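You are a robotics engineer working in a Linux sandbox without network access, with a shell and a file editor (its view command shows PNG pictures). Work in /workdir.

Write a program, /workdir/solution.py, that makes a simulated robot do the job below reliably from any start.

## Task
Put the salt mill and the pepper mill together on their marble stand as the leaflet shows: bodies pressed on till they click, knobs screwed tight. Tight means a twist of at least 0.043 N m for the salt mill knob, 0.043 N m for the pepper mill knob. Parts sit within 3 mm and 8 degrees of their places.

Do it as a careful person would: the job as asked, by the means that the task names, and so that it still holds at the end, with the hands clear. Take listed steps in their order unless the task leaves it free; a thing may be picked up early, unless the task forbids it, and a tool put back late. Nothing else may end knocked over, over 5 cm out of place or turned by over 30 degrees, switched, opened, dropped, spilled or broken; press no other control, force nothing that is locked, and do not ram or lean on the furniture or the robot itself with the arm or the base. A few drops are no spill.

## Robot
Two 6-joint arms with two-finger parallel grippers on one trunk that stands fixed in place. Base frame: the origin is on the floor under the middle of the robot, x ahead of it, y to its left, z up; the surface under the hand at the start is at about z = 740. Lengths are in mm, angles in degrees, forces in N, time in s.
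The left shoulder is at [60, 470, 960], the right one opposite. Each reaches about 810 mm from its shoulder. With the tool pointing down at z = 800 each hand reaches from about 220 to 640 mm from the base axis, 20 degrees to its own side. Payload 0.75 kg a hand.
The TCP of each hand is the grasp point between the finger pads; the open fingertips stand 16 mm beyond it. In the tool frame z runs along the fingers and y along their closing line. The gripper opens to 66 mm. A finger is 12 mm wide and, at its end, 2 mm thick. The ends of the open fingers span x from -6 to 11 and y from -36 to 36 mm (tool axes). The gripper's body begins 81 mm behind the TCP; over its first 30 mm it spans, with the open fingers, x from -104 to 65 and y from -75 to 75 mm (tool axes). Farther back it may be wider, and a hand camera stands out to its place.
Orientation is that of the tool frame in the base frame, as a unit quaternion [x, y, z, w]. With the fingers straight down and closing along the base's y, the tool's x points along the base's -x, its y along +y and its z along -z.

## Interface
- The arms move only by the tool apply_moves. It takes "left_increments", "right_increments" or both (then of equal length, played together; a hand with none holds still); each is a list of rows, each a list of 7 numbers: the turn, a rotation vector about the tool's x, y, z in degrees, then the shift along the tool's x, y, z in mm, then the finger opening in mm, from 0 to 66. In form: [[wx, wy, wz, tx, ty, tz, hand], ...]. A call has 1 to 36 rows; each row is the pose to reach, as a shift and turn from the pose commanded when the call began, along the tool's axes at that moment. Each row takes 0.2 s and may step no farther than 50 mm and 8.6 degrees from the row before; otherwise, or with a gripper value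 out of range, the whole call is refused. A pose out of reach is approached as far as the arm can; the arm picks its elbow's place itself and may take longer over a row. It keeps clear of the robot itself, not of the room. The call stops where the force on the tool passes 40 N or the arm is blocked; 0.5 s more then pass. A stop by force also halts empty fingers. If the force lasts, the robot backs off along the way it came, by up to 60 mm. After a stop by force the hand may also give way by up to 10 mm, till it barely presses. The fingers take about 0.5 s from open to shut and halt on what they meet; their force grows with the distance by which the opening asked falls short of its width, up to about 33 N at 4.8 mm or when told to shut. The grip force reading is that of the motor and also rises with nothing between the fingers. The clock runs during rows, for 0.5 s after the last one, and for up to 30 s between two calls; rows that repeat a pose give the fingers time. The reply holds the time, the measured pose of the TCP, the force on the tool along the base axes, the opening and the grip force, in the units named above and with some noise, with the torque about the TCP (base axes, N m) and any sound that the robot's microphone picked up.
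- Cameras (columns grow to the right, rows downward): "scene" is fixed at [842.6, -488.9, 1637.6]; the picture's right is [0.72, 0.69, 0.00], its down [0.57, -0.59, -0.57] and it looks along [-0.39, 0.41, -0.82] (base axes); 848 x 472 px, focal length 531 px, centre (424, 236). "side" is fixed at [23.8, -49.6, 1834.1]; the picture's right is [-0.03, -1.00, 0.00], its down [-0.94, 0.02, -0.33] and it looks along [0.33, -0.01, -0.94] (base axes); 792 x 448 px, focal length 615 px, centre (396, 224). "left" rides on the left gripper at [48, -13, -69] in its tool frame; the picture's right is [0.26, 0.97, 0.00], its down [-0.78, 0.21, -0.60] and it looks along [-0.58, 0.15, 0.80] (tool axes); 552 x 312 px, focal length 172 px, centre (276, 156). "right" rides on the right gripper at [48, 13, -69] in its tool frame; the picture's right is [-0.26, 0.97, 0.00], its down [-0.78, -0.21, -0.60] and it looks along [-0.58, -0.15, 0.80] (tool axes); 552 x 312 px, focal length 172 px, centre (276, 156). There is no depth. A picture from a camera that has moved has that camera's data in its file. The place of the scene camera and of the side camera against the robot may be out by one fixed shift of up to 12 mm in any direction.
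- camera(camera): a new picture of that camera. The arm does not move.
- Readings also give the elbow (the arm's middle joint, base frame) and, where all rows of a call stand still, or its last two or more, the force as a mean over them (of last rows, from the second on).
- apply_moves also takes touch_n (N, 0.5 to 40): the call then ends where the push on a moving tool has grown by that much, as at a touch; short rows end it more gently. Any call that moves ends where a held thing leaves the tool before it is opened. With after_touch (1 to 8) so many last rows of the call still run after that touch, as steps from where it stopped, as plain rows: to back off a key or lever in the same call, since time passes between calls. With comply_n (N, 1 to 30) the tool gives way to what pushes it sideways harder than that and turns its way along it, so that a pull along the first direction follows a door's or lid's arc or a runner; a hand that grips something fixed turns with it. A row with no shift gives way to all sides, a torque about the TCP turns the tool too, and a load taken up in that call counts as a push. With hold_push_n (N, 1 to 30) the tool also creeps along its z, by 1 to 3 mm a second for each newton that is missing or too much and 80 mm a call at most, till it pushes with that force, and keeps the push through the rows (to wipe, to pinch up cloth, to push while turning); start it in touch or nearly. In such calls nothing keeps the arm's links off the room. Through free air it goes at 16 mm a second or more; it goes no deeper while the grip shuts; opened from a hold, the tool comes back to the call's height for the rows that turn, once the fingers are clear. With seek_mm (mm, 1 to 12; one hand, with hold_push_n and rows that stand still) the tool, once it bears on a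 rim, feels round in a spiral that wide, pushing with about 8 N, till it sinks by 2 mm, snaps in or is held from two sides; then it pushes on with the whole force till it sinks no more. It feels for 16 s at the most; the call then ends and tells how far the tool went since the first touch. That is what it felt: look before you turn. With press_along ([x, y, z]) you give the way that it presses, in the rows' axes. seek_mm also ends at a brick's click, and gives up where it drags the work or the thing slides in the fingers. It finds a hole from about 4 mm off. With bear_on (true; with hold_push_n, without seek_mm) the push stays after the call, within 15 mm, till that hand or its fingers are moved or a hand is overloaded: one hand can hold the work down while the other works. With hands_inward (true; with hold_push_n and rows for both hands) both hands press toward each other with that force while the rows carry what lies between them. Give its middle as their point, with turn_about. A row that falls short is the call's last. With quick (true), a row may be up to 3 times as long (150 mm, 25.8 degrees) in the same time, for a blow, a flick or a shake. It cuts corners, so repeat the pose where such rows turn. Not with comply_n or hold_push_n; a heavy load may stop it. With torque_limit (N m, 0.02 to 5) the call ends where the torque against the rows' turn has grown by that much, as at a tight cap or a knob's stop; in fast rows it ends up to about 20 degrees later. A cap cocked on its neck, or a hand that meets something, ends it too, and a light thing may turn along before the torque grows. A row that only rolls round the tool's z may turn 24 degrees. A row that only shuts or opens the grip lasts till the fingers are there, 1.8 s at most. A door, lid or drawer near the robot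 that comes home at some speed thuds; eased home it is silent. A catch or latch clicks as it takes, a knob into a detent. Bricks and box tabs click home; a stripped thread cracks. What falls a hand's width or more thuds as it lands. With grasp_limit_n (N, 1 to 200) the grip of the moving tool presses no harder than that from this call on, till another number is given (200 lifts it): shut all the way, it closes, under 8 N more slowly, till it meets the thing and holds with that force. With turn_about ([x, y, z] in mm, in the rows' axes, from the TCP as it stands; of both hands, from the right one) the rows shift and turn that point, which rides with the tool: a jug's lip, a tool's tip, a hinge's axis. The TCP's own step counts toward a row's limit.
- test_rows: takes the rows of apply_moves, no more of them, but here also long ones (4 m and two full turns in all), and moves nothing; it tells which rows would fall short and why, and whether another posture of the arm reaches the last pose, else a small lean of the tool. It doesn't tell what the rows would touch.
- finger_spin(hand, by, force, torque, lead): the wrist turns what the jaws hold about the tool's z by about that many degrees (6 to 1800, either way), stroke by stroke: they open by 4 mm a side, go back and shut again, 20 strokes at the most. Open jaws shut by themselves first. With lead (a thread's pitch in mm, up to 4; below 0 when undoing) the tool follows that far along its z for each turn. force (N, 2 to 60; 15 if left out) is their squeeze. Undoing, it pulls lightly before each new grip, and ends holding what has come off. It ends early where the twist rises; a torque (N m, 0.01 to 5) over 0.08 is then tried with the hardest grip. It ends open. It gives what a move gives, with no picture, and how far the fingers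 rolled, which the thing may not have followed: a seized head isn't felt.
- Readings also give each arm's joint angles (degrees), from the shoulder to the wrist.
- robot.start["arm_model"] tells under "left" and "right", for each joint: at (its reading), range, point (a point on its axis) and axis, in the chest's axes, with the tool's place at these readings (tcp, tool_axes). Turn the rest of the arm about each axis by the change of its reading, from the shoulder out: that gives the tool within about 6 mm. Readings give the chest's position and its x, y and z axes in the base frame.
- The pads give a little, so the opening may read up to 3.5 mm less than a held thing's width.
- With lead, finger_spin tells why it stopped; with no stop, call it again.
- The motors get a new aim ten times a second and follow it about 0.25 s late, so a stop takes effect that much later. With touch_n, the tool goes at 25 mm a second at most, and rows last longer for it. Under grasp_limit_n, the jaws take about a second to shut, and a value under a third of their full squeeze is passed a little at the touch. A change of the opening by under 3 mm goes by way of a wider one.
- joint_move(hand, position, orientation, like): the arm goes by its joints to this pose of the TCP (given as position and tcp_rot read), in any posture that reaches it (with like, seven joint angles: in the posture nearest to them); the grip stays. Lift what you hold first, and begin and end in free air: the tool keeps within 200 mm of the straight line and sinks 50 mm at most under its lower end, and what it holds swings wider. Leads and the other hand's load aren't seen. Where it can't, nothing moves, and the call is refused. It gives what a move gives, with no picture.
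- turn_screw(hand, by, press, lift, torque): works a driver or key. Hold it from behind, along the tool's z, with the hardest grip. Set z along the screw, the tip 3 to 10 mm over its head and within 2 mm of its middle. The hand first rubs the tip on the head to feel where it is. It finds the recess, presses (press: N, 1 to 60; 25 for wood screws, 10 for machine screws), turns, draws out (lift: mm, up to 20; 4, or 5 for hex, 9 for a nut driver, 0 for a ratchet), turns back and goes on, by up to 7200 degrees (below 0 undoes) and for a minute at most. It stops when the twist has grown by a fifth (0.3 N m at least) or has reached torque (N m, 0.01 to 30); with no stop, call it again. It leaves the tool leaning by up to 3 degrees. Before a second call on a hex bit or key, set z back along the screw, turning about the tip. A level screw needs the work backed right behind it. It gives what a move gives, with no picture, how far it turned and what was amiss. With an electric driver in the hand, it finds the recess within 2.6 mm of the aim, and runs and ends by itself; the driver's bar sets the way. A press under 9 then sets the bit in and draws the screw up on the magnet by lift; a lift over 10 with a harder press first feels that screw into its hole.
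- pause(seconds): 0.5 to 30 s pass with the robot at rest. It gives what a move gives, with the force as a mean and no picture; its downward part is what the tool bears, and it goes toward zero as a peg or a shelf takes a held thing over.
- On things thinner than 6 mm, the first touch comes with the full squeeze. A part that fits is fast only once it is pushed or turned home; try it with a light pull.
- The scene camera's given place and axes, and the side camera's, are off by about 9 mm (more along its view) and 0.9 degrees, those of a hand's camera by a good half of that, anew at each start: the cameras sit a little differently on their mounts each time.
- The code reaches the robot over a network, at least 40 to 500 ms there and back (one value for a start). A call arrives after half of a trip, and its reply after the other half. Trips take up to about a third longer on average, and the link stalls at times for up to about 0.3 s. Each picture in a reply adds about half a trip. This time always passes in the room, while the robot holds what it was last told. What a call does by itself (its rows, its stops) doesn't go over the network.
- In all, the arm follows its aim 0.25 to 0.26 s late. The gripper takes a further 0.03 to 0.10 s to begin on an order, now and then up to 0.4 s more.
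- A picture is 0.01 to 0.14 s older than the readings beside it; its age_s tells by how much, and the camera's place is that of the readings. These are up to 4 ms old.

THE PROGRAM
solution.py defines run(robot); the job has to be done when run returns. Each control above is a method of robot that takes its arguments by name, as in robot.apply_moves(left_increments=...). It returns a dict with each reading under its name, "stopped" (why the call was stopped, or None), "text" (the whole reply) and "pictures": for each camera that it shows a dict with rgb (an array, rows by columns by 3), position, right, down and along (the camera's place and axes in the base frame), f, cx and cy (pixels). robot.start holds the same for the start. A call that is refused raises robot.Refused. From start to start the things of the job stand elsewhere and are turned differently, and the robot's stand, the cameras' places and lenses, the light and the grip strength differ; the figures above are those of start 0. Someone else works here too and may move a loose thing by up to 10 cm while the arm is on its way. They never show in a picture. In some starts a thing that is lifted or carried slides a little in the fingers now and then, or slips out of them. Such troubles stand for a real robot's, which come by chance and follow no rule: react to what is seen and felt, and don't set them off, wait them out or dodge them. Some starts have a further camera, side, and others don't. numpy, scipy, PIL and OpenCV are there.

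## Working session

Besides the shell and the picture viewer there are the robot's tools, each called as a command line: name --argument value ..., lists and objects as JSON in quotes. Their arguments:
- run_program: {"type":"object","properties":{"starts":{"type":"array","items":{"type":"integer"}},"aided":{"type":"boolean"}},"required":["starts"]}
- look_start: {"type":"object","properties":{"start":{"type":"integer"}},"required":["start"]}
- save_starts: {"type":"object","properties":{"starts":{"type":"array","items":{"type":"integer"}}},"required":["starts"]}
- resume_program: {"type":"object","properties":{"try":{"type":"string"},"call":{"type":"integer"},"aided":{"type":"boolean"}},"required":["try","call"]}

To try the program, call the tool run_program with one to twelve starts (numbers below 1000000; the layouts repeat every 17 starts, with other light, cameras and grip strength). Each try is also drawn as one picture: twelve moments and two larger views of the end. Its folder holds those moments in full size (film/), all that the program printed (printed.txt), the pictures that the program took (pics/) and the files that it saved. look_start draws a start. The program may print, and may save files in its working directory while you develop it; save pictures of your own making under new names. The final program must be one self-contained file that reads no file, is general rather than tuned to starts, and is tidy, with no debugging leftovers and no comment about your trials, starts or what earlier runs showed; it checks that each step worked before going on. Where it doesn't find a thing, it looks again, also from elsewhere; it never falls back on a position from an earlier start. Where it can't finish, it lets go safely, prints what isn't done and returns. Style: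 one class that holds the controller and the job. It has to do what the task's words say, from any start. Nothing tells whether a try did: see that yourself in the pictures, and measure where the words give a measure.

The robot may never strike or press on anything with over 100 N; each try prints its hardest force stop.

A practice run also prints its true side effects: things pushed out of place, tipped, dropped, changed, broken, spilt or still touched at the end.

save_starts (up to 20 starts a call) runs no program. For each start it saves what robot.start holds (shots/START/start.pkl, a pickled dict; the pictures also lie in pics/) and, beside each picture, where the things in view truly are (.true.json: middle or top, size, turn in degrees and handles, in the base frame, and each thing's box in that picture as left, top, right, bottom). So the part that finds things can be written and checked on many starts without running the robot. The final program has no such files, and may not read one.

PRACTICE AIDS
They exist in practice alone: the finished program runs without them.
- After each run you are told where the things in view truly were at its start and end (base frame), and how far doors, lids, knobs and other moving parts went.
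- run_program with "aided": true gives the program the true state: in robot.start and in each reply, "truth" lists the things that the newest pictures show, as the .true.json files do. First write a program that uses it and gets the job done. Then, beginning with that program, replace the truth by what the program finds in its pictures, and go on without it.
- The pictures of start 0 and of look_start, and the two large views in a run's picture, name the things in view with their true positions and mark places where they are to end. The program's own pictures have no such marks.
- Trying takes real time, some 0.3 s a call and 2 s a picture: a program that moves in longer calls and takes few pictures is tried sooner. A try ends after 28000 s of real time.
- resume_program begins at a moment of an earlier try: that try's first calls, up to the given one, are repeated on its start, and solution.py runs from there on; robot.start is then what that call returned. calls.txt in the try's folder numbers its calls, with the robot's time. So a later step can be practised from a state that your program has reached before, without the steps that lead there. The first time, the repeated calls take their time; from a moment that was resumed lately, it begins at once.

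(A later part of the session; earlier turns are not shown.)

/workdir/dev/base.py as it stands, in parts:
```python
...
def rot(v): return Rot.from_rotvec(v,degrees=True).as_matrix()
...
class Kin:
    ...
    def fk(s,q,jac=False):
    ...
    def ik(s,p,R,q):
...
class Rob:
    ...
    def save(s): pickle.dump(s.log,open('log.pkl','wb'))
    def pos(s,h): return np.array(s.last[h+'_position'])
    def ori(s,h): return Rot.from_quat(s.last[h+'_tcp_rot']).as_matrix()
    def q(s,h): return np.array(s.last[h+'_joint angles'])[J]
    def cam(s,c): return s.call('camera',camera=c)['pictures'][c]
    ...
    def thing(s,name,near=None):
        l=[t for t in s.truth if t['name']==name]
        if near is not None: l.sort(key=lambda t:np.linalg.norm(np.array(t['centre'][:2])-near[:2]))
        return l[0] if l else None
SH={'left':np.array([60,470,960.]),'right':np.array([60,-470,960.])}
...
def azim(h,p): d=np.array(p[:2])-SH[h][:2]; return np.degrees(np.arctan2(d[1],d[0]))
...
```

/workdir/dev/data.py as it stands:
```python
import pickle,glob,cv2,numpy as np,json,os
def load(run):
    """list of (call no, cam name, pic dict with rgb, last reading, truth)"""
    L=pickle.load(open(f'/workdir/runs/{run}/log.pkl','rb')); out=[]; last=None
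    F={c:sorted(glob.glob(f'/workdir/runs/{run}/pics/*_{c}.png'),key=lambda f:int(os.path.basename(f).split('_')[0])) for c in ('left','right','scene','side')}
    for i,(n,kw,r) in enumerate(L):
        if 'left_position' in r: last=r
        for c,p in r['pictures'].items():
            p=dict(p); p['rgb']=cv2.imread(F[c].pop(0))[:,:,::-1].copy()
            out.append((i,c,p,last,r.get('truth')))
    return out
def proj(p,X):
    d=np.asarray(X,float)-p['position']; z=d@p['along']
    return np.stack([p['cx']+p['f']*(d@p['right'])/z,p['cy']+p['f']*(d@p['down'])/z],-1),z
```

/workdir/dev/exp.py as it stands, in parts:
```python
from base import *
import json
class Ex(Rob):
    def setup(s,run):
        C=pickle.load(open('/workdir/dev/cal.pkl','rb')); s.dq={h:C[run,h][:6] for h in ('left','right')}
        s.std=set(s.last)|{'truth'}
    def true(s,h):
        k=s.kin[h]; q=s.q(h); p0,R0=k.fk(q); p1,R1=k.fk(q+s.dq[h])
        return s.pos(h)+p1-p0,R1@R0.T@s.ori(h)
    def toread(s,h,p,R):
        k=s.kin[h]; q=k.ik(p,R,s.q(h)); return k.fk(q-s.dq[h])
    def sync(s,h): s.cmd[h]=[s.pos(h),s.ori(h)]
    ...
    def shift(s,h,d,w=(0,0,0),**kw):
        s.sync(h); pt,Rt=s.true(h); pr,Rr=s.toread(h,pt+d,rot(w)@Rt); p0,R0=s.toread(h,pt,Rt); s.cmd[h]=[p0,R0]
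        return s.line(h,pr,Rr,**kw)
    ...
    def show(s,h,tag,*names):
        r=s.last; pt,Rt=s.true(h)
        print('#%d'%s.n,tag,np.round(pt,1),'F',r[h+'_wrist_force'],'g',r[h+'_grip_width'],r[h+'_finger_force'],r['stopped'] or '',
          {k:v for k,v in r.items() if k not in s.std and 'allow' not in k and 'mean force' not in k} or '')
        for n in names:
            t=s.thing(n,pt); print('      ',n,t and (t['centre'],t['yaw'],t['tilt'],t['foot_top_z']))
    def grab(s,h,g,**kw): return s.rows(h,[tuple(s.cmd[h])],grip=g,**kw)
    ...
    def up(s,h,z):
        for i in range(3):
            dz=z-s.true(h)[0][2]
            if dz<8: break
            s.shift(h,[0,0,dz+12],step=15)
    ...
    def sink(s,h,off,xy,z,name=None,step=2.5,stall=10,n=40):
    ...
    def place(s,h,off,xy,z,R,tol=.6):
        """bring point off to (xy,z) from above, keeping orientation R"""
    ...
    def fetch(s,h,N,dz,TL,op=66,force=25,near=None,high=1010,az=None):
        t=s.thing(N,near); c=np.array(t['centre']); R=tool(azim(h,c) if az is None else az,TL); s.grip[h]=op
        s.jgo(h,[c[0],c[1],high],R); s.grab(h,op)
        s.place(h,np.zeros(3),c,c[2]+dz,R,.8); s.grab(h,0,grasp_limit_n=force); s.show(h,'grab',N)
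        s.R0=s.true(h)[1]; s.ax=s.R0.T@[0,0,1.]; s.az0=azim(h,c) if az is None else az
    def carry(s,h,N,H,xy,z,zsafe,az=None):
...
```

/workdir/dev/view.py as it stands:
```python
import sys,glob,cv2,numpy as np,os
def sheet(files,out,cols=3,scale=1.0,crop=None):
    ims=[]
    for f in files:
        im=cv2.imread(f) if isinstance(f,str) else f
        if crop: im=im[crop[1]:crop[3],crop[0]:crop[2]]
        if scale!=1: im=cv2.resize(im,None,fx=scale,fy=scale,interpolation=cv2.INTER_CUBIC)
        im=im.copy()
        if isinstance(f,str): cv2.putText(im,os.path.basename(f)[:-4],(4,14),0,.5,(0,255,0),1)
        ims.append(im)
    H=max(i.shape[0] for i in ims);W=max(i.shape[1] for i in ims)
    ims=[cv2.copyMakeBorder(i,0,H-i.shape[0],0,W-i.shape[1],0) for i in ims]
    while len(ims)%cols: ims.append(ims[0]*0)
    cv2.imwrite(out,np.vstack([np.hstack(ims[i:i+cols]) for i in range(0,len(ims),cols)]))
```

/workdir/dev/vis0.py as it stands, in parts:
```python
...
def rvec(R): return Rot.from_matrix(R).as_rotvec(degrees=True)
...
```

View /workdir/v/a.png

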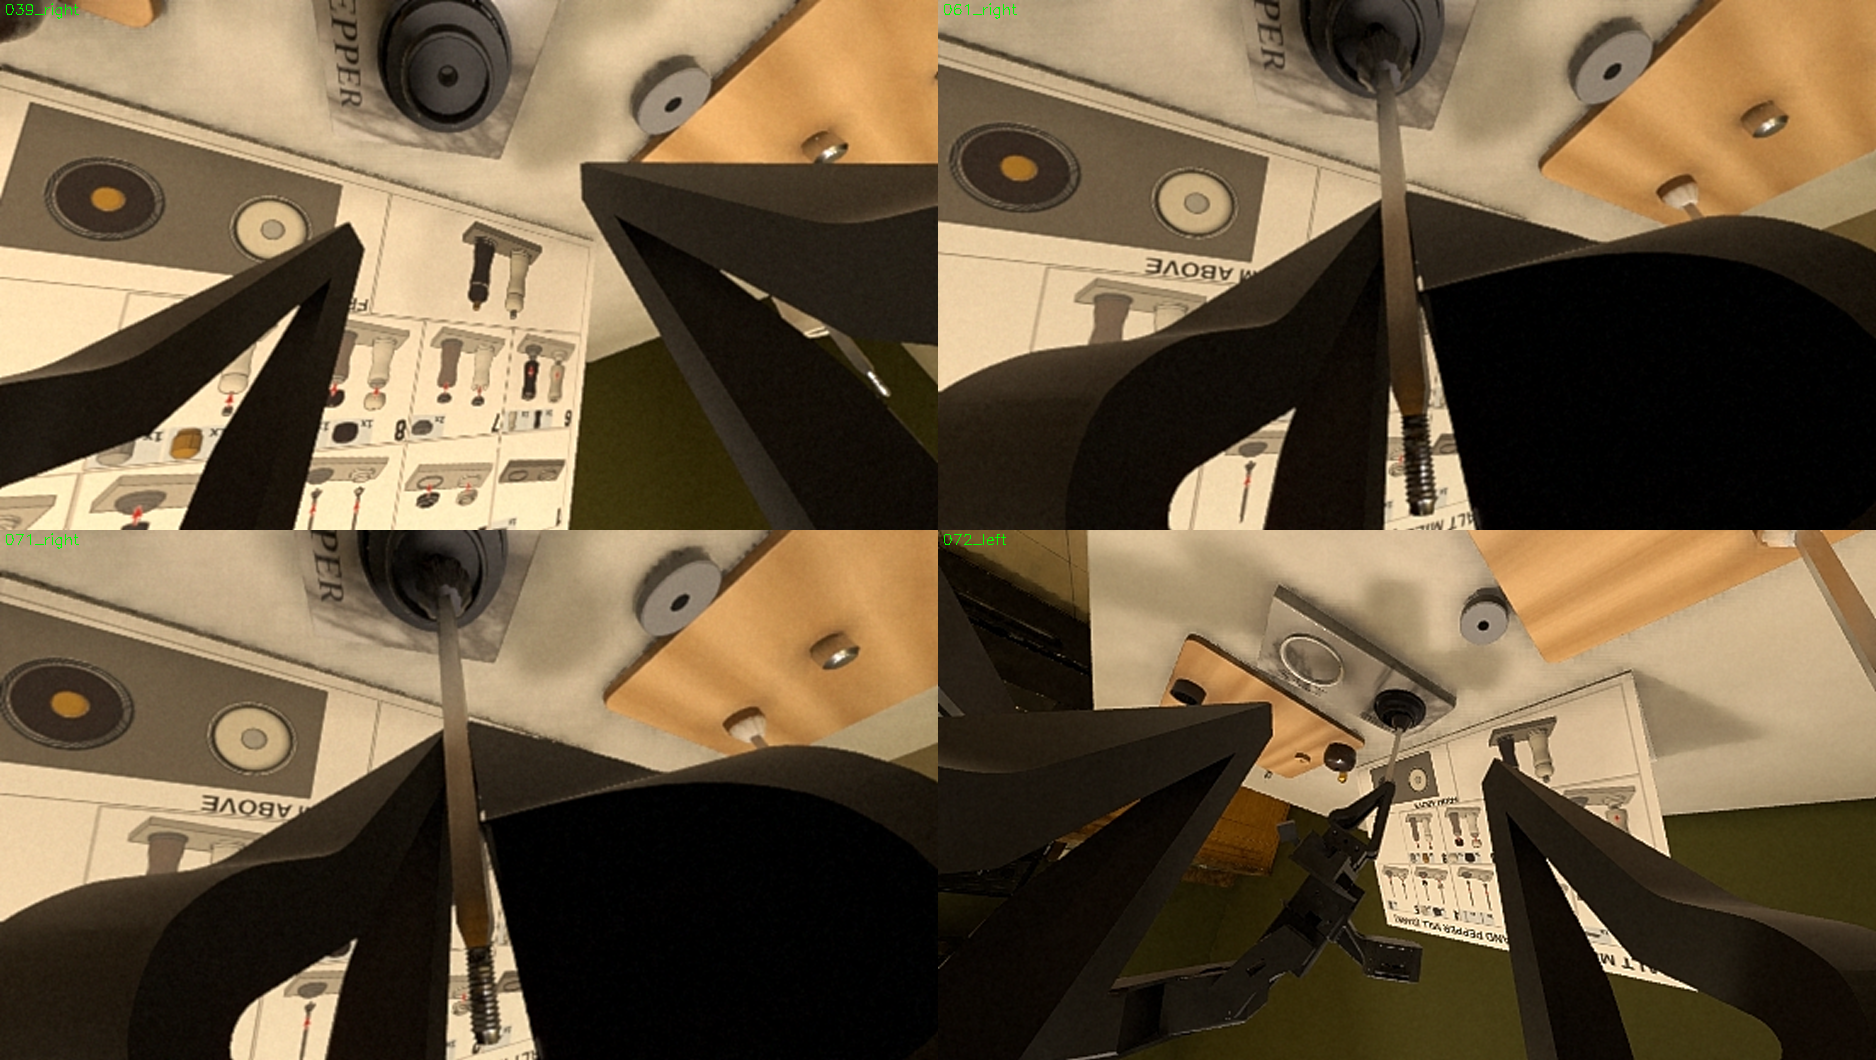

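```bash
cd /workdir
python3 -c "
import sys; sys.path.insert(0,'dev')
from view import *
from data import load
D=load('008_start0')
for i,c,p,l,T in D: print(i,c,l[c+'_grip_width'] if c in('left','right') else '',p['f'],p['cx'],p['cy'])
ims=[(255*(p['rgb'][:,:,::-1]/255.)**.5).astype('uint8') for i,c,p,l,T in D if c=='right'][1:5]
sheet(ims,'v/a.png',cols=2,scale=1.8)
import pickle,json
for s in range(17):
    T=json.load(open(glob.glob(f'shots/{s}/**/*scene*.true.json',recursive=True)[0])); T=T if isinstance(T,list) else T['things']
    st=pickle.load(open(f'shots/{s}/start.pkl','rb'))
    print(s,[t['foot_top_z'] for t in T if 'stand' in t['name']],st['chest position'],[(c,round(p['f'],1),p['rgb'].shape[:2]) for c,p in st['pictures'].items()])
"
```

```text
0 scene  530.9 424.0 236.0
0 right 66.1 172.5 276.0 156.0
0 left 66.1 172.5 276.0 156.0
0 side  615.4 396.0 224.0
4 left 66.1 172.5 276.0 156.0
5 right 66.1 172.5 276.0 156.0
7 left 48.1 172.5 276.0 156.0
8 right 48.1 172.5 276.0 156.0
10 left 30.1 172.5 276.0 156.0
11 right 30.1 172.5 276.0 156.0
13 left 12.1 172.5 276.0 156.0
14 right 12.1 172.5 276.0 156.0
16 left 0.0 172.5 276.0 156.0
17 right 0.0 172.5 276.0 156.0
20 left 65.9 172.5 276.0 156.0
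21 right 40.0 172.5 276.0 156.0
23 left 65.9 172.5 276.0 156.0
24 right 40.0 172.5 276.0 156.0
26 left 65.9 172.5 276.0 156.0
27 right 40.0 172.5 276.0 156.0
29 left 65.9 172.5 276.0 156.0
30 right 40.0 172.5 276.0 156.0
32 left 65.9 172.5 276.0 156.0
34 left 65.9 172.5 276.0 156.0
0 [[740.0, 763.0]] [-0.1, 0.0, 960.0] [('scene', 530.9, (472, 848)), ('right', 172.5, (312, 552)), ('left', 172.5, (312, 552)), ('side', 615.4, (448, 792))]
1 [[740.0, 763.0]] [-0.1, 0.2, 960.0] [('scene', 433.2, (472, 848)), ('right', 172.5, (312, 552)), ('left', 172.5, (312, 552)), ('side', 615.4, (448, 792))]
2 [[740.0, 763.0]] [-0.3, -0.1, 959.9] [('scene', 504.8, (472, 848)), ('right', 172.5, (312, 552)), ('left', 172.5, (312, 552)), ('side', 466.3, (448, 792))]
3 [[740.0, 763.0]] [-0.0, -0.0, 960.0] [('scene', 521.3, (472, 848)), ('right', 172.5, (312, 552)), ('left', 172.5, (312, 552)), ('side', 615.4, (448, 792))]
4 [[740.0, 763.0]] [-0.1, 0.0, 960.0] [('scene', 579.6, (472, 848)), ('right', 172.5, (312, 552)), ('left', 172.5, (312, 552)), ('side', 615.4, (448, 792))]
5 [[740.0, 763.0]] [0.1, 0.1, 959.9] [('scene', 546.0, (472, 848)), ('right', 172.5, (312, 552)), ('left', 172.5, (312, 552)), ('side', 550.6, (448, 792))]
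6 [[740.0, 763.0]] [0.0, -0.0, 960.0] [('scene', 506.0, (472, 848)), ('right', 172.5, (312, 552)), ('left', 172.5, (312, 552)), ('side', 578.2, (448, 792))]
7 [[740.0, 763.0]] [-0.1, 0.0, 959.9] [('scene', 521.4, (472, 848)), ('right', 172.5, (312, 552)), ('left', 172.5, (312, 552)), ('side', 615.4, (448, 792))]
8 [[740.0, 763.0]] [0.0, -0.2, 959.9] [('scene', 577.7, (472, 848)), ('right', 172.5, (312, 552)), ('left', 172.5, (312, 552)), ('side', 615.4, (448, 792))]
9 [[740.0, 763.0]] [-0.0, -0.1, 959.8] [('scene', 648.4, (472, 848)), ('right', 172.5, (312, 552)), ('left', 172.5, (312, 552)), ('side', 615.4, (448, 792))]
10 [[740.0, 763.0]] [-0.0, -0.3, 959.9] [('scene', 488.4, (472, 848)), ('right', 172.5, (312, 552)), ('left', 172.5, (312, 552)), ('side', 615.4, (448, 792))]
11 [[740.0, 763.0]] [-0.1, -0.2, 960.0] [('scene', 434.2, (472, 848)), ('right', 172.5, (312, 552)), ('left', 172.5, (312, 552)), ('side', 589.4, (448, 792))]
12 [[740.0, 763.0]] [-0.0, 0.0, 960.0] [('scene', 648.4, (472, 848)), ('right', 172.5, (312, 552)), ('left', 172.5, (312, 552)), ('side', 603.8, (448, 792))]
13 [[740.0, 763.0]] [-0.3, 0.1, 960.2] [('scene', 609.6, (472, 848)), ('right', 172.5, (312, 552)), ('left', 172.5, (312, 552)), ('side', 615.4, (448, 792))]
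14 [[740.0, 763.0]] [-0.0, 0.0, 960.0] [('scene', 626.3, (472, 848)), ('right', 172.5, (312, 552)), ('left', 172.5, (312, 552)), ('side', 615.4, (448, 792))]
15 [[740.0, 763.0]] [0.1, 0.2, 960.1] [('scene', 492.0, (472, 848)), ('right', 172.5, (312, 552)), ('left', 172.5, (312, 552)), ('side', 537.7, (448, 792))]
16 [[740.0, 763.0]] [0.0, -0.1, 960.1] [('scene', 648.4, (472, 848)), ('right', 172.5, (312, 552)), ('left', 172.5, (312, 552)), ('side', 615.4, (448, 792))]
```

View /workdir/v/a.png

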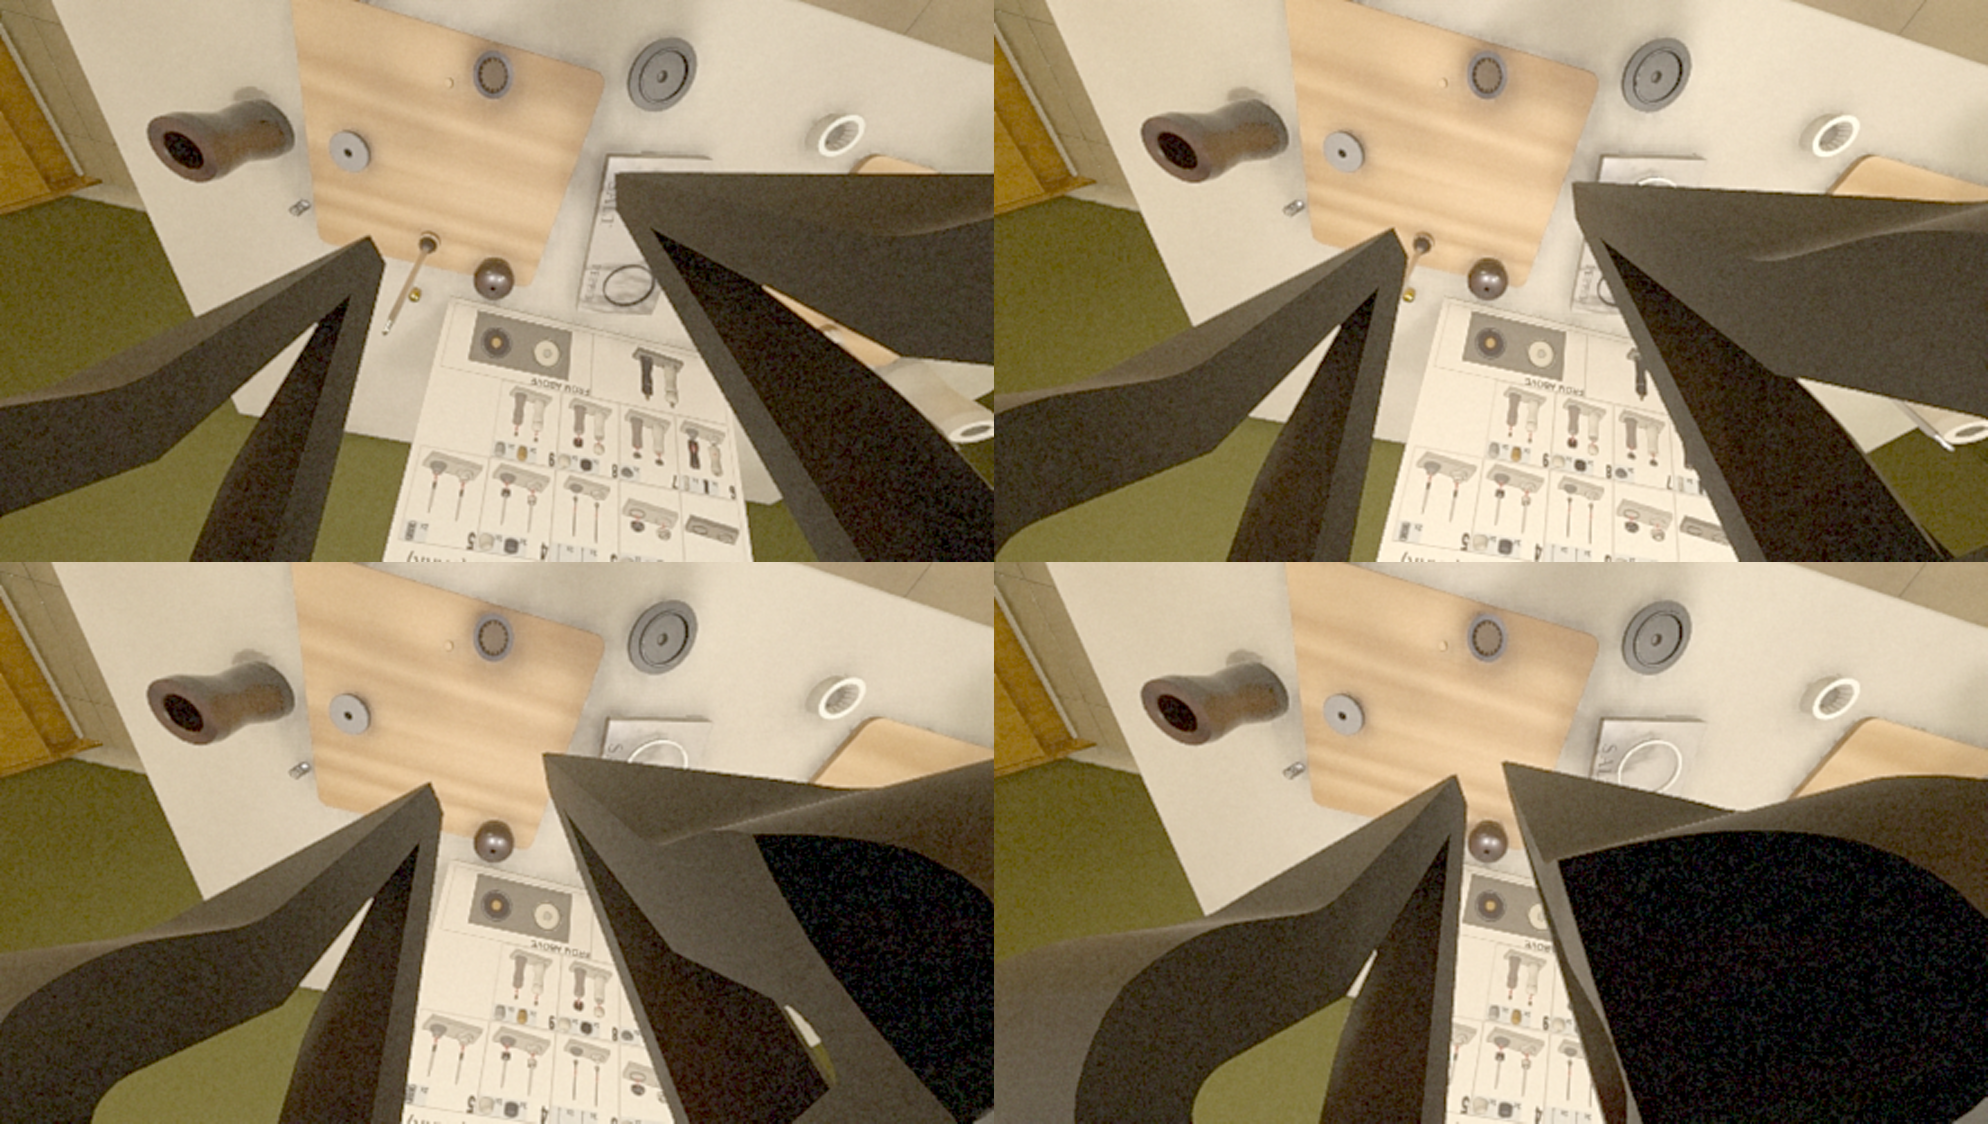

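```bash
cd /workdir; python3 -c "
import sys; sys.path.insert(0,'dev')
from view import *
f=[glob.glob(f'shots/{s}/**/*scene.png',recursive=True)[0] for s in range(1,17)]
sheet(f,'v/a.png',cols=4,scale=.58)"
```

```text
(no output)
```

View /workdir/v/a.png

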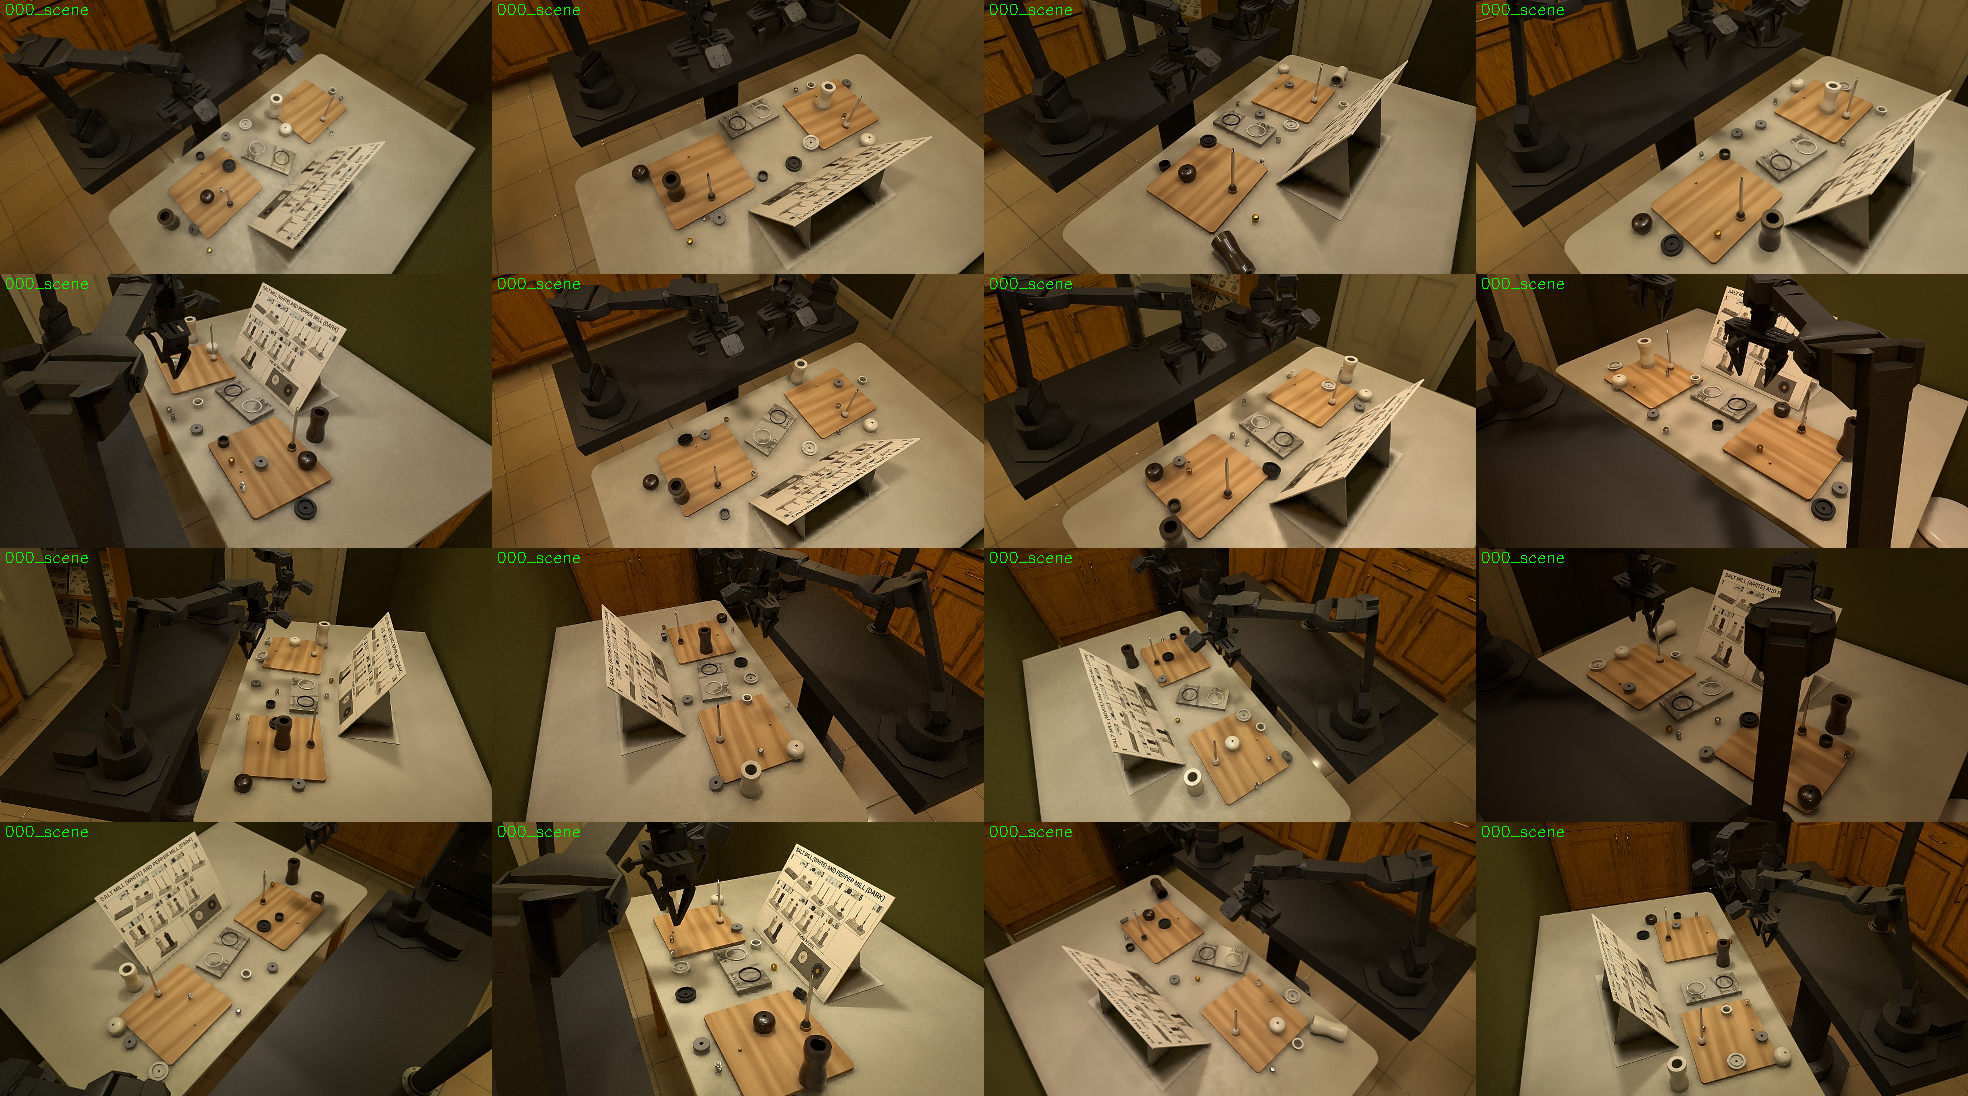

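```bash
cd /workdir/dev; python3 - <<'EOF'
s=open('exp.py').read()
s=s.replace("""        return s.pos(h)+p1-p0,R1@R0.T@s.ori(h)""","""        R=R1@R0.T@s.ori(h); return s.pos(h)+p1-p0+R@OFF,R""")
s=s.replace("q=k.ik(p,R,s.q(h)); return k.fk(q-s.dq[h])","q=k.ik(p-R@OFF,R,s.q(h)); return k.fk(q-s.dq[h])")
s=s.replace("import json","OFF=np.array([0,-2.8,0])")
s+='''    def tip(s,h,N,H):
        pt,Rt=s.true(h); t=s.thing(N,pt); c=np.array(t['centre']); a=np.radians(azim(h,c)); rad=np.array([np.cos(a),np.sin(a),0])
        sg=np.sign((c-pt-s.R@s.off0)@rad+1e-9) if t['tilt'] else 0
        return Rt.T@(c-pt+H/2*(sg*np.sin(np.radians(t['tilt']))*rad-[0,0,1]))
'''
open('exp.py','w').write(s)
EOF
cd ..; cat > solution.py <<'EOF'
import sys; sys.path.insert(0,'/workdir/dev')
from exp import *
def run(robot):
    b=Ex(robot); b.setup('007_start0'); h='right'
    foot=np.array([532,-63.2,758]);S='marble mill stand'
    N='pepper mill shaft'
    b.fetch(h,N,-6,35,30,200); pt,Rt=b.true(h); b.off0=Rt.T@(np.array(b.thing(N)['centre'])-pt)
    off=b.carry(h,N,155,foot,774,830); t=b.thing(N); a=np.radians(azim(h,foot)); rad=np.array([np.cos(a),np.sin(a),0])
    for k,sg in enumerate((1,0,-1,.5,1.5,-.5)):
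        pt,Rt=b.true(h); t=b.thing(N); off=Rt.T@(np.array(t['centre'])-pt+77.5*(sg*np.radians(max(1,t['tilt']))*rad-[0,0,1]))
        b.place(h,off,foot,770,b.R); b.cam(h)
        b.sink(h,off,foot,750,N,stall=7)
        if b.thing(N)['centre'][2]<841: break
        b.shift(h,[0,0,35],step=10)
    b.cam(h); b.cam('left')
    b.show(h,'in',N,'pepper mill foot')
    b.grab(h,30); b.show(h,'open',N); b.up(h,960); b.show(h,'up',N); b.cam(h)
    print('calls',b.n)
    b.save()
EOF
sed -n 28,36p runs/014_start0/calls.txt
```

```text
28 35.9 s apply_moves
29 36.7 s apply_moves
30 38.5 s apply_moves
31 40.3 s apply_moves
32 41.5 s apply_moves
33 41.6 s camera
34 43.0 s joint_move
35 44.8 s apply_moves
36 47.6 s apply_moves
```

resume_program --try "014_start0" --call 33 --aided true

```text
start 0: the program ran to its end; ended at 85 s after 40 calls; force stops 0; side effects: none; picture: runs/015_start0/film.png
truly, at the start (base frame, mm): marble mill stand middle [482.0, -81.0, 751.0], turned 13.0 degrees; salt mill foot middle [362.0, 270.0, 761.0], turned 146.0 degrees; salt mill shaft middle [536.0, 223.0, 831.0], turned -90.0 degrees; salt burr ring middle [330.0, 41.0, 749.0], turned 53.0 degrees; mill spring middle [417.0, 208.0, 763.0], turned -153.0 degrees; mill bush middle [499.0, 65.0, 748.0], turned -45.0 degrees; salt mill top middle [410.0, 405.0, 757.0], turned -112.0 degrees; pepper mill foot middle [325.0, -133.0, 749.0], turned -13.0 degrees; pepper mill shaft middle [536.0, -313.0, 831.0], turned -90.0 degrees; pepper burr ring middle [357.0, -275.0, 761.0], turned 36.0 degrees; mill spring middle [533.0, -465.0, 751.0], turned -47.0 degrees; mill bush middle [451.0, -399.0, 760.0], turned 152.0 degrees; pepper mill top middle [561.0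, -228.0, 769.0], turned -18.0 degrees; salt mill body middle [575.0, 394.0, 790.0], turned -20.0 degrees; salt mill knob middle [474.0, 193.0, 762.0], turned 158.0 degrees; pepper mill body middle [456.0, -493.0, 790.0], turned -56.0 degrees
truly, at the end (base frame, mm): marble mill stand middle [482.0, -81.0, 751.0], turned 12.0 degrees; salt mill foot middle [362.0, 270.0, 761.0], turned 146.0 degrees; salt mill shaft middle [536.0, 223.0, 831.0], turned -90.0 degrees; salt burr ring middle [330.0, 41.0, 749.0], turned 53.0 degrees; mill spring middle [417.0, 208.0, 763.0], turned -153.0 degrees; mill bush middle [499.0, 65.0, 748.0], turned -45.0 degrees; salt mill top middle [410.0, 405.0, 757.0], turned -112.0 degrees; pepper mill foot middle [532.0, -63.0, 767.0], turned -26.0 degrees; pepper mill shaft middle [532.0, -63.0, 837.0], turned -49.0 degrees; pepper burr ring middle [351.0, -275.0, 761.0], turned 35.0 degrees; mill spring middle [533.0, -465.0, 751.0], turned -47.0 degrees; mill bush middle [444.0, -399.0, 760.0], turned 152.0 degrees; pepper mill top middle [556.0, -230.0, 769.0], turned -19.0 degrees; salt mill body middle [575.0, 394.0, 790.0], turned -20.0 degrees; salt mill knob middle [474.0, 193.0, 762.0], turned 158.0 degrees; pepper mill body middle [456.0, -493.0, 790.0], turned -56.0 degrees
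  fine 1 [ 0.18 -0.29] 823.2
  w [ 0.09  0.52 -0.75]
#9 grab [ 535.5 -313.1  822.8] F [-2.5, -0.1, 3.7] g 4.9 33.3  
       pepper mill shaft ([534.0, -312.0, 832.0], -70.0, 1, [754.0, 909.0])
  fine 0 [-0.37  1.17] 799.2
  w [ 0.11  0.06 -0.07]
  fine 0 [0.81 1.35] 781.1
  w [ 0.15 -0.07 -0.28]
  fine 2 [-0.53  0.02] 771.2
  w [-0.49  0.26  0.26]
#20 over [533.5 -62.9 840.6] F [-9.0, -7.8, 2.6] g 4.9 33.1  
       pepper mill shaft ([533.0, -64.0, 849.0], -49.0, 3, [771.0, 927.0])
  fine 5 [-0.09 -0.03] 768.4
  w [ 0.25 -0.58 -0.1 ]
   sink [  1.1   1.1 768.7] lag 2.8 [0.6, 0.4, 2.8] ([530.0, -64.0, 846.0], 2) 
   sink [ -0.    1.4 767. ] lag 3.6 [-1.5, -1.9, 3.3] ([529.0, -64.0, 845.0], 2) 
   sink [ -1.   -2.8 761.7] lag 0.8 [-9.8, -8.0, 1.7] ([529.0, -68.0, 839.0], 3) 
   sink [ -0.9  -2.8 760.1] lag 1.7 [-11.9, -11.0, 4.7] ([529.0, -68.0, 838.0], 3) 
   sink [  0.5  -1.3 760.3] lag 4.4 [0.2, -0.5, 4.4] ([530.0, -66.0, 838.0], 3) 
   sink [  1.1  -0.8 760.1] lag 6.7 [-2.9, -4.5, 6.7] ([531.0, -66.0, 838.0], 2) 
   sink [  1.   -0.3 759.8] lag 8.9 [-5.4, -5.2, 6.8] ([531.0, -66.0, 838.0], 2) 
#36 in [532.3 -64.6 829. ] F [-5.4, -5.2, 6.8] g 4.9 32.7  
       pepper mill shaft ([531.0, -66.0, 838.0], -49.0, 2, [760.0, 916.0])
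       pepper mill foot ([532.0, -63.0, 767.0], -26.0, 0, [758.0, 776.0])
#37 open [532.2 -64.5 829.1] F [-0.4, -0.5, 0.2] g 29.9 0.1  
       pepper mill shaft ([532.0, -64.0, 838.0], -49.0, 0, [760.0, 915.0])
#39 up [527.3 -64.2 972.4] F [0.4, 1.1, -6.6] g 29.9 0.0  
       pepper mill shaft ([532.0, -63.0, 837.0], -49.0, 0, [760.0, 915.0])
calls 40
```

```bash
cd /workdir; cat >> dev/exp.py <<'EOF'
    def slide(s,h,off,xy,z,N,step=8,stall=14):
        lag=0
        for i in range(40):
            pt,Rt=s.true(h); P=pt+Rt@off; e=np.array(xy[:2])-P[:2]; dz=max(-step,z-P[2]-1); w=rvec(s.R@Rt.T)*.5
            if P[2]<z or lag>stall: break
            s.shift(h,P+rot(w)@(pt-P)-pt+np.r_[e*.6,dz],w,step=4)
            pt,Rt=s.true(h); P2=pt+Rt@off; lag=max(0,lag-dz-(P[2]-P2[2]))
            t=s.thing(N,pt); sh=s.thing('pepper mill shaft')
            if i%3==0 or lag>5: print('   sl',np.round(P2-np.r_[xy[:2],0],1),'lag %.1f'%lag,s.last[h+'_wrist_force'][2],t and (t['centre'],t['tilt']),sh and sh['tilt'],s.last.get('sound',''))
EOF
cat > solution.py <<'EOF'
import sys; sys.path.insert(0,'/workdir/dev')
from exp import *
def run(robot):
    b=Ex(robot); b.setup('007_start0'); h='right'
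    foot=np.array([532,-63.2,758]);S='pepper mill shaft'
    N='pepper burr ring'
    b.fetch(h,N,9,35,50,25); off=b.carry(h,N,18,foot,920,950); b.cam(h)
    b.slide(h,off,foot,812,N,step=15); b.cam(h)
    b.grab(h,50); b.show(h,'open',N,S); b.up(h,960); b.show(h,'up',N); b.cam(h)
    N='mill spring'
    b.fetch(h,N,9,35,30,10,near=np.array([533,-465,0])); off=b.carry(h,N,22,foot,920,950); b.cam(h)
    b.slide(h,off,foot,815,N,step=15); b.cam(h)
    b.grab(h,30); b.show(h,'open',N,S); b.up(h,960); b.show(h,'up',N); b.cam(h)
    print('calls',b.n)
    b.save()
EOF
tail -1 runs/015_start0/calls.txt
```

```text
73 84.8 s camera
```

resume_program --try "015_start0" --call 73 --aided true

```text
start 0: the program crashed; ended at 104 s after 13 calls; force stops 0; side effects: pepper mill burr is still touched; picture: runs/016_start0/film.png
truly, at the start (base frame, mm): marble mill stand middle [482.0, -81.0, 751.0], turned 13.0 degrees; salt mill foot middle [362.0, 270.0, 761.0], turned 146.0 degrees; salt mill shaft middle [536.0, 223.0, 831.0], turned -90.0 degrees; salt burr ring middle [330.0, 41.0, 749.0], turned 53.0 degrees; mill spring middle [417.0, 208.0, 763.0], turned -153.0 degrees; mill bush middle [499.0, 65.0, 748.0], turned -45.0 degrees; salt mill top middle [410.0, 405.0, 757.0], turned -112.0 degrees; pepper mill foot middle [325.0, -133.0, 749.0], turned -13.0 degrees; pepper mill shaft middle [536.0, -313.0, 831.0], turned -90.0 degrees; pepper burr ring middle [357.0, -275.0, 761.0], turned 36.0 degrees; mill spring middle [533.0, -465.0, 751.0], turned -47.0 degrees; mill bush middle [451.0, -399.0, 760.0], turned 152.0 degrees; pepper mill top middle [561.0, -228.0, 769.0], turned -18.0 degrees; salt mill body middle [575.0,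 394.0, 790.0], turned -20.0 degrees; salt mill knob middle [474.0, 193.0, 762.0], turned 158.0 degrees; pepper mill body middle [456.0, -493.0, 790.0], turned -56.0 degrees
truly, at the end (base frame, mm): marble mill stand middle [482.0, -81.0, 751.0], turned 12.0 degrees; salt mill foot middle [362.0, 270.0, 761.0], turned 146.0 degrees; salt mill shaft middle [536.0, 223.0, 831.0], turned -90.0 degrees; salt burr ring middle [330.0, 41.0, 749.0], turned 53.0 degrees; mill spring middle [417.0, 208.0, 763.0], turned -153.0 degrees; mill bush middle [499.0, 65.0, 748.0], turned -45.0 degrees; salt mill top middle [410.0, 405.0, 757.0], turned -112.0 degrees; pepper mill foot middle [532.0, -63.0, 767.0], turned -26.0 degrees; pepper mill shaft middle [532.0, -63.0, 837.0], turned -49.0 degrees; pepper burr ring middle [344.0, -275.0, 842.0], turned 36.0 degrees; mill spring middle [533.0, -465.0, 751.0], turned -47.0 degrees; mill bush middle [445.0, -399.0, 760.0], turned 152.0 degrees; pepper mill top middle [556.0, -230.0, 769.0], turned -19.0 degrees; salt mill body middle [575.0, 394.0, 790.0], turned -20.0 degrees; salt mill knob middle [474.0, 193.0, 762.0], turned 158.0 degrees; pepper mill body middle [456.0, -493.0, 790.0], turned -56.0 degrees
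  fine 1 [-0.35 -0.21] 771.7
  w [-0.27  0.76 -0.06]
#9 grab [ 351.8 -275.2  771.4] F [-4.4, -3.1, 2.5] g 32.8 22.9  
       pepper burr ring ([351.0, -275.0, 761.0], 35.0, 0, [752.0, 770.0])
Traceback (most recent call last):
  File "solution.py", line 7, in run
    b.fetch(h,N,9,35,50,25); off=b.carry(h,N,18,foot,920,950); b.cam(h)
                                 ~~~~~~~^^^^^^^^^^^^^^^^^^^^^
  File "/workdir/dev/exp.py", line 104, in carry
    s.jgo(h,np.r_[xy[:2],zsafe]-R@off,R); offs=[]
    ~~~~~^^^^^^^^^^^^^^^^^^^^^^^^^^^^^^^
  File "/workdir/dev/exp.py", line 21, in jgo
    return s.jmove(h,pr+[0,0,8],Rr)
           ~~~~~~~^^^^^^^^^^^^^^^^^
  File "/workdir/dev/base.py", line 61, in jmove
    r=s.call('joint_move',hand=h,position=list(map(float,p)),orientation=list(map(float,Rot.from_matrix(R).as_quat())))
  File "/workdir/dev/base.py", line 50, in call
    r=getattr(s.r,name)(**kw); s.n+=1
Refused: it found no way there; nothing moved
```

```bash
cd /workdir; cat > dev/lay.py <<'EOF'
from base import *
import json,glob
def truth(s):
    out={}
    for f in sorted(glob.glob(f'/workdir/shots/{s}/**/*.true.json',recursive=True)):
        T=json.load(open(f)); T=T if isinstance(T,list) else T['things']
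        for t in T: out[t['name'],tuple(t['centre'])]=t
    return list(out.values())
if __name__=='__main__':
  for s in range(17):
    T=truth(s); st=[t for t in T if 'stand' in t['name']][0]; txt=f"{s:2d} stand {st['centre'][0]:.0f},{st['centre'][1]:.0f} yaw {st['yaw']:.0f} "
    for sg,n in((-1,'S'),(1,'P')):
        p=np.array(st['centre'])+rot([0,0,st['yaw']])@[sg*52,7,0]
        txt+=f" {n}: L{np.linalg.norm((p-SH['left'])[:2]):.0f} R{np.linalg.norm((p-SH['right'])[:2]):.0f}"
    print(txt)
    print('     ',' '.join((t['name'][0].upper() if t['name'][0]!='m' else '')+t['name'].split()[-1][:3]+':%.0f/%.0f'%(np.linalg.norm((t['centre']-SH['left'])[:2])/10,np.linalg.norm((t['centre']-SH['right'])[:2])/10)+('t%d'%t['tilt'] if t['tilt'] else '') for t in sorted(T,key=lambda t:t['name']) if t is not st))
EOF
cd dev; python3 lay.py
```

```text
 0 stand 482,-81 yaw 13  S: L668 R533 P: L711 R623
      bus:60/69 bus:95/40 spr:44/77 spr:105/47 Prin:80/36 Pbod:104/40 Pfoo:66/43 Psha:92/50 Ptop:86/56 Srin:51/58 Sbod:52/101 Sfoo:36/80 Skno:50/78 Ssha:54/84 Stop:36/94
 1 stand 494,-21 yaw 23  S: L634 R580 P: L667 R675
      bus:61/46 bus:99/46t37 spr:59/90 spr:83/47 Prin:73/35 Pbod:100/38 Pfoo:73/47 Psha:87/52 Ptop:88/43 Srin:41/99 Sbod:44/69 Sfoo:53/55 Skno:46/101 Ssha:52/88 Stop:54/71t16
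 2 stand 331,-54 yaw -89  S: L547 R544 P: L640 R459
      bus:33/90t11 bus:96/56 spr:50/84 spr:98/54t90 Prin:78/59 Pbod:96/42 Pfoo:71/67 Psha:92/50 Ptop:98/30t17 Srin:34/76 Sbod:44/77 Sfoo:62/72t16 Skno:38/69 Ssha:54/84 Stop:61/91
 3 stand 404,-59 yaw 179  S: L667 R565 P: L610 R499
      bus:40/81 bus:56/62 spr:50/57 spr:80/57 Prin:86/28 Pbod:111/59t91 Pfoo:73/40 Psha:92/50 Ptop:89/36 Srin:61/94 Sbod:49/104t91 Sfoo:63/70 Skno:70/63 Ssha:54/84 Stop:28/89
 4 stand 506,54 yaw -100  S: L589 R737 P: L645 R648
      bus:52/55 bus:46/64 spr:34/75 spr:65/42 Prin:63/49 Pbod:89/62 Pfoo:94/42 Psha:83/54 Ptop:92/32 Srin:55/106 Sbod:44/89 Sfoo:38/103 Skno:59/86 Ssha:50/92 Stop:27/88t17
 5 stand 522,44 yaw 98  S: L665 R653 P: L584 R721
      bus:55/54 bus:78/45 spr:46/59 spr:79/36 Prin:65/49 Pbod:88/63 Pfoo:94/41 Psha:83/54 Ptop:89/52 Srin:49/66 Sbod:47/108 Sfoo:35/90 Skno:42/63 Ssha:50/91 Stop:51/98
 6 stand 396,6 yaw 113  S: L622 R551 P: L521 R606
      bus:32/87 bus:73/35 spr:54/83 spr:76/56 Prin:92/55 Pbod:94/41 Pfoo:79/29t27 Psha:85/47 Ptop:97/31 Srin:33/98 Sbod:31/73 Sfoo:61/72 Skno:43/84 Ssha:47/86 Stop:53/94
 7 stand 470,51 yaw -5  S: L543 R642 P: L622 R698
      bus:56/101 bus:77/38 spr:43/63 spr:63/58 Prin:90/42 Pbod:99/49 Pfoo:74/65t18 Psha:83/54 Ptop:83/32 Srin:28/88t30 Sbod:43/106 Sfoo:42/96 Skno:61/54 Ssha:50/92 Stop:54/106
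 8 stand 504,104 yaw -90  S: L550 R772 P: L615 R690
      bus:35/74 bus:88/38 spr:45/92 spr:81/63 Prin:55/62 Pbod:91/52 Pfoo:85/31 Psha:79/57 Ptop:75/65 Srin:52/86 Sbod:43/102 Sfoo:36/108 Skno:40/65 Ssha:48/97 Stop:29/94
 9 stand 507,41 yaw -88  S: L589 R722 P: L662 R647
      bus:47/61 bus:97/46 spr:55/62 spr:64/41 Prin:61/54 Pbod:81/46 Pfoo:72/49 Psha:85/54 Ptop:93/31 Srin:27/93t29 Sbod:50/104 Sfoo:32/79t18 Skno:68/74 Ssha:49/93 Stop:39/96
10 stand 477,-42 yaw -99  S: L632 R645 P: L701 R560
      bus:54/98t11 bus:69/72 spr:37/68 spr:84/27 Prin:100/54t90 Pbod:79/46 Pfoo:64/46 Psha:92/50 Ptop:95/25 Srin:50/67 Sbod:46/97 Sfoo:55/55 Skno:42/87 Ssha:54/84 Stop:32/86
11 stand 395,55 yaw -41  S: L481 R639 P: L584 R624
      bus:22/92t34 bus:73/57 spr:36/99 spr:90/36t90 Prin:86/32 Pbod:91/55 Pfoo:79/44 Psha:80/50 Ptop:86/25t18 Srin:29/80 Sbod:53/98 Sfoo:35/73 Skno:28/92 Ssha:45/90 Stop:39/84
12 stand 419,0 yaw 168  S: L636 R609 P: L558 R565
      bus:39/70 bus:67/37t11 spr:58/46 spr:100/42 Prin:95/44 Pbod:98/52 Pfoo:75/47 Psha:89/45 Ptop:94/26 Srin:54/83 Sbod:56/98t91 Sfoo:29/86 Skno:67/48 Ssha:49/81 Stop:38/88
13 stand 494,-40 yaw -80  S: L629 R647 P: L718 R589
      bus:43/95 bus:63/46 spr:49/75 spr:103/55 Prin:85/42 Pbod:108/47 Pfoo:79/47 Psha:92/50 Ptop:99/33t17 Srin:58/55 Sbod:61/91 Sfoo:30/90 Skno:44/62 Ssha:54/84 Stop:49/98t17
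14 stand 497,112 yaw -92  S: L541 R775 P: L603 R690
      bus:53/92 bus:63/43 spr:33/84 spr:70/38 Prin:75/67t31 Pbod:86/45 Pfoo:48/60 Psha:79/57 Ptop:71/52 Srin:59/85 Sbod:37/108 Sfoo:40/71 Skno:36/77 Ssha:49/97 Stop:53/113
15 stand 372,-37 yaw -60  S: L544 R563 P: L648 R521
      bus:74/64 bus:105/48t37 spr:44/68 spr:99/53 Prin:95/56 Pbod:103/27t91 Pfoo:88/40 Psha:92/50 Ptop:96/40 Srin:37/92 Sbod:26/92t91 Sfoo:32/77 Skno:48/97 Ssha:54/84 Stop:41/85
16 stand 496,56 yaw -179  S: L644 R713 P: L571 R645
      bus:38/86 bus:94/50 spr:45/72 spr:94/38 Prin:101/46 Pbod:65/53 Pfoo:101/64 Psha:90/57 Ptop:106/57 Srin:51/77 Sbod:63/106 Sfoo:46/96 Skno:56/87 Ssha:56/91 Stop:32/92t21
```

```bash
cd /workdir; sed -i 's/b.fetch(h,N,9,35,50,25)/b.fetch(h,N,9,20,50,25)/; s/b.fetch(h,N,9,35,30,10/b.fetch(h,N,9,25,30,10/; s/foot,812,N/foot,822,N/; s/foot,815,N/foot,820,N/' solution.py
```

```text
(no output)
```

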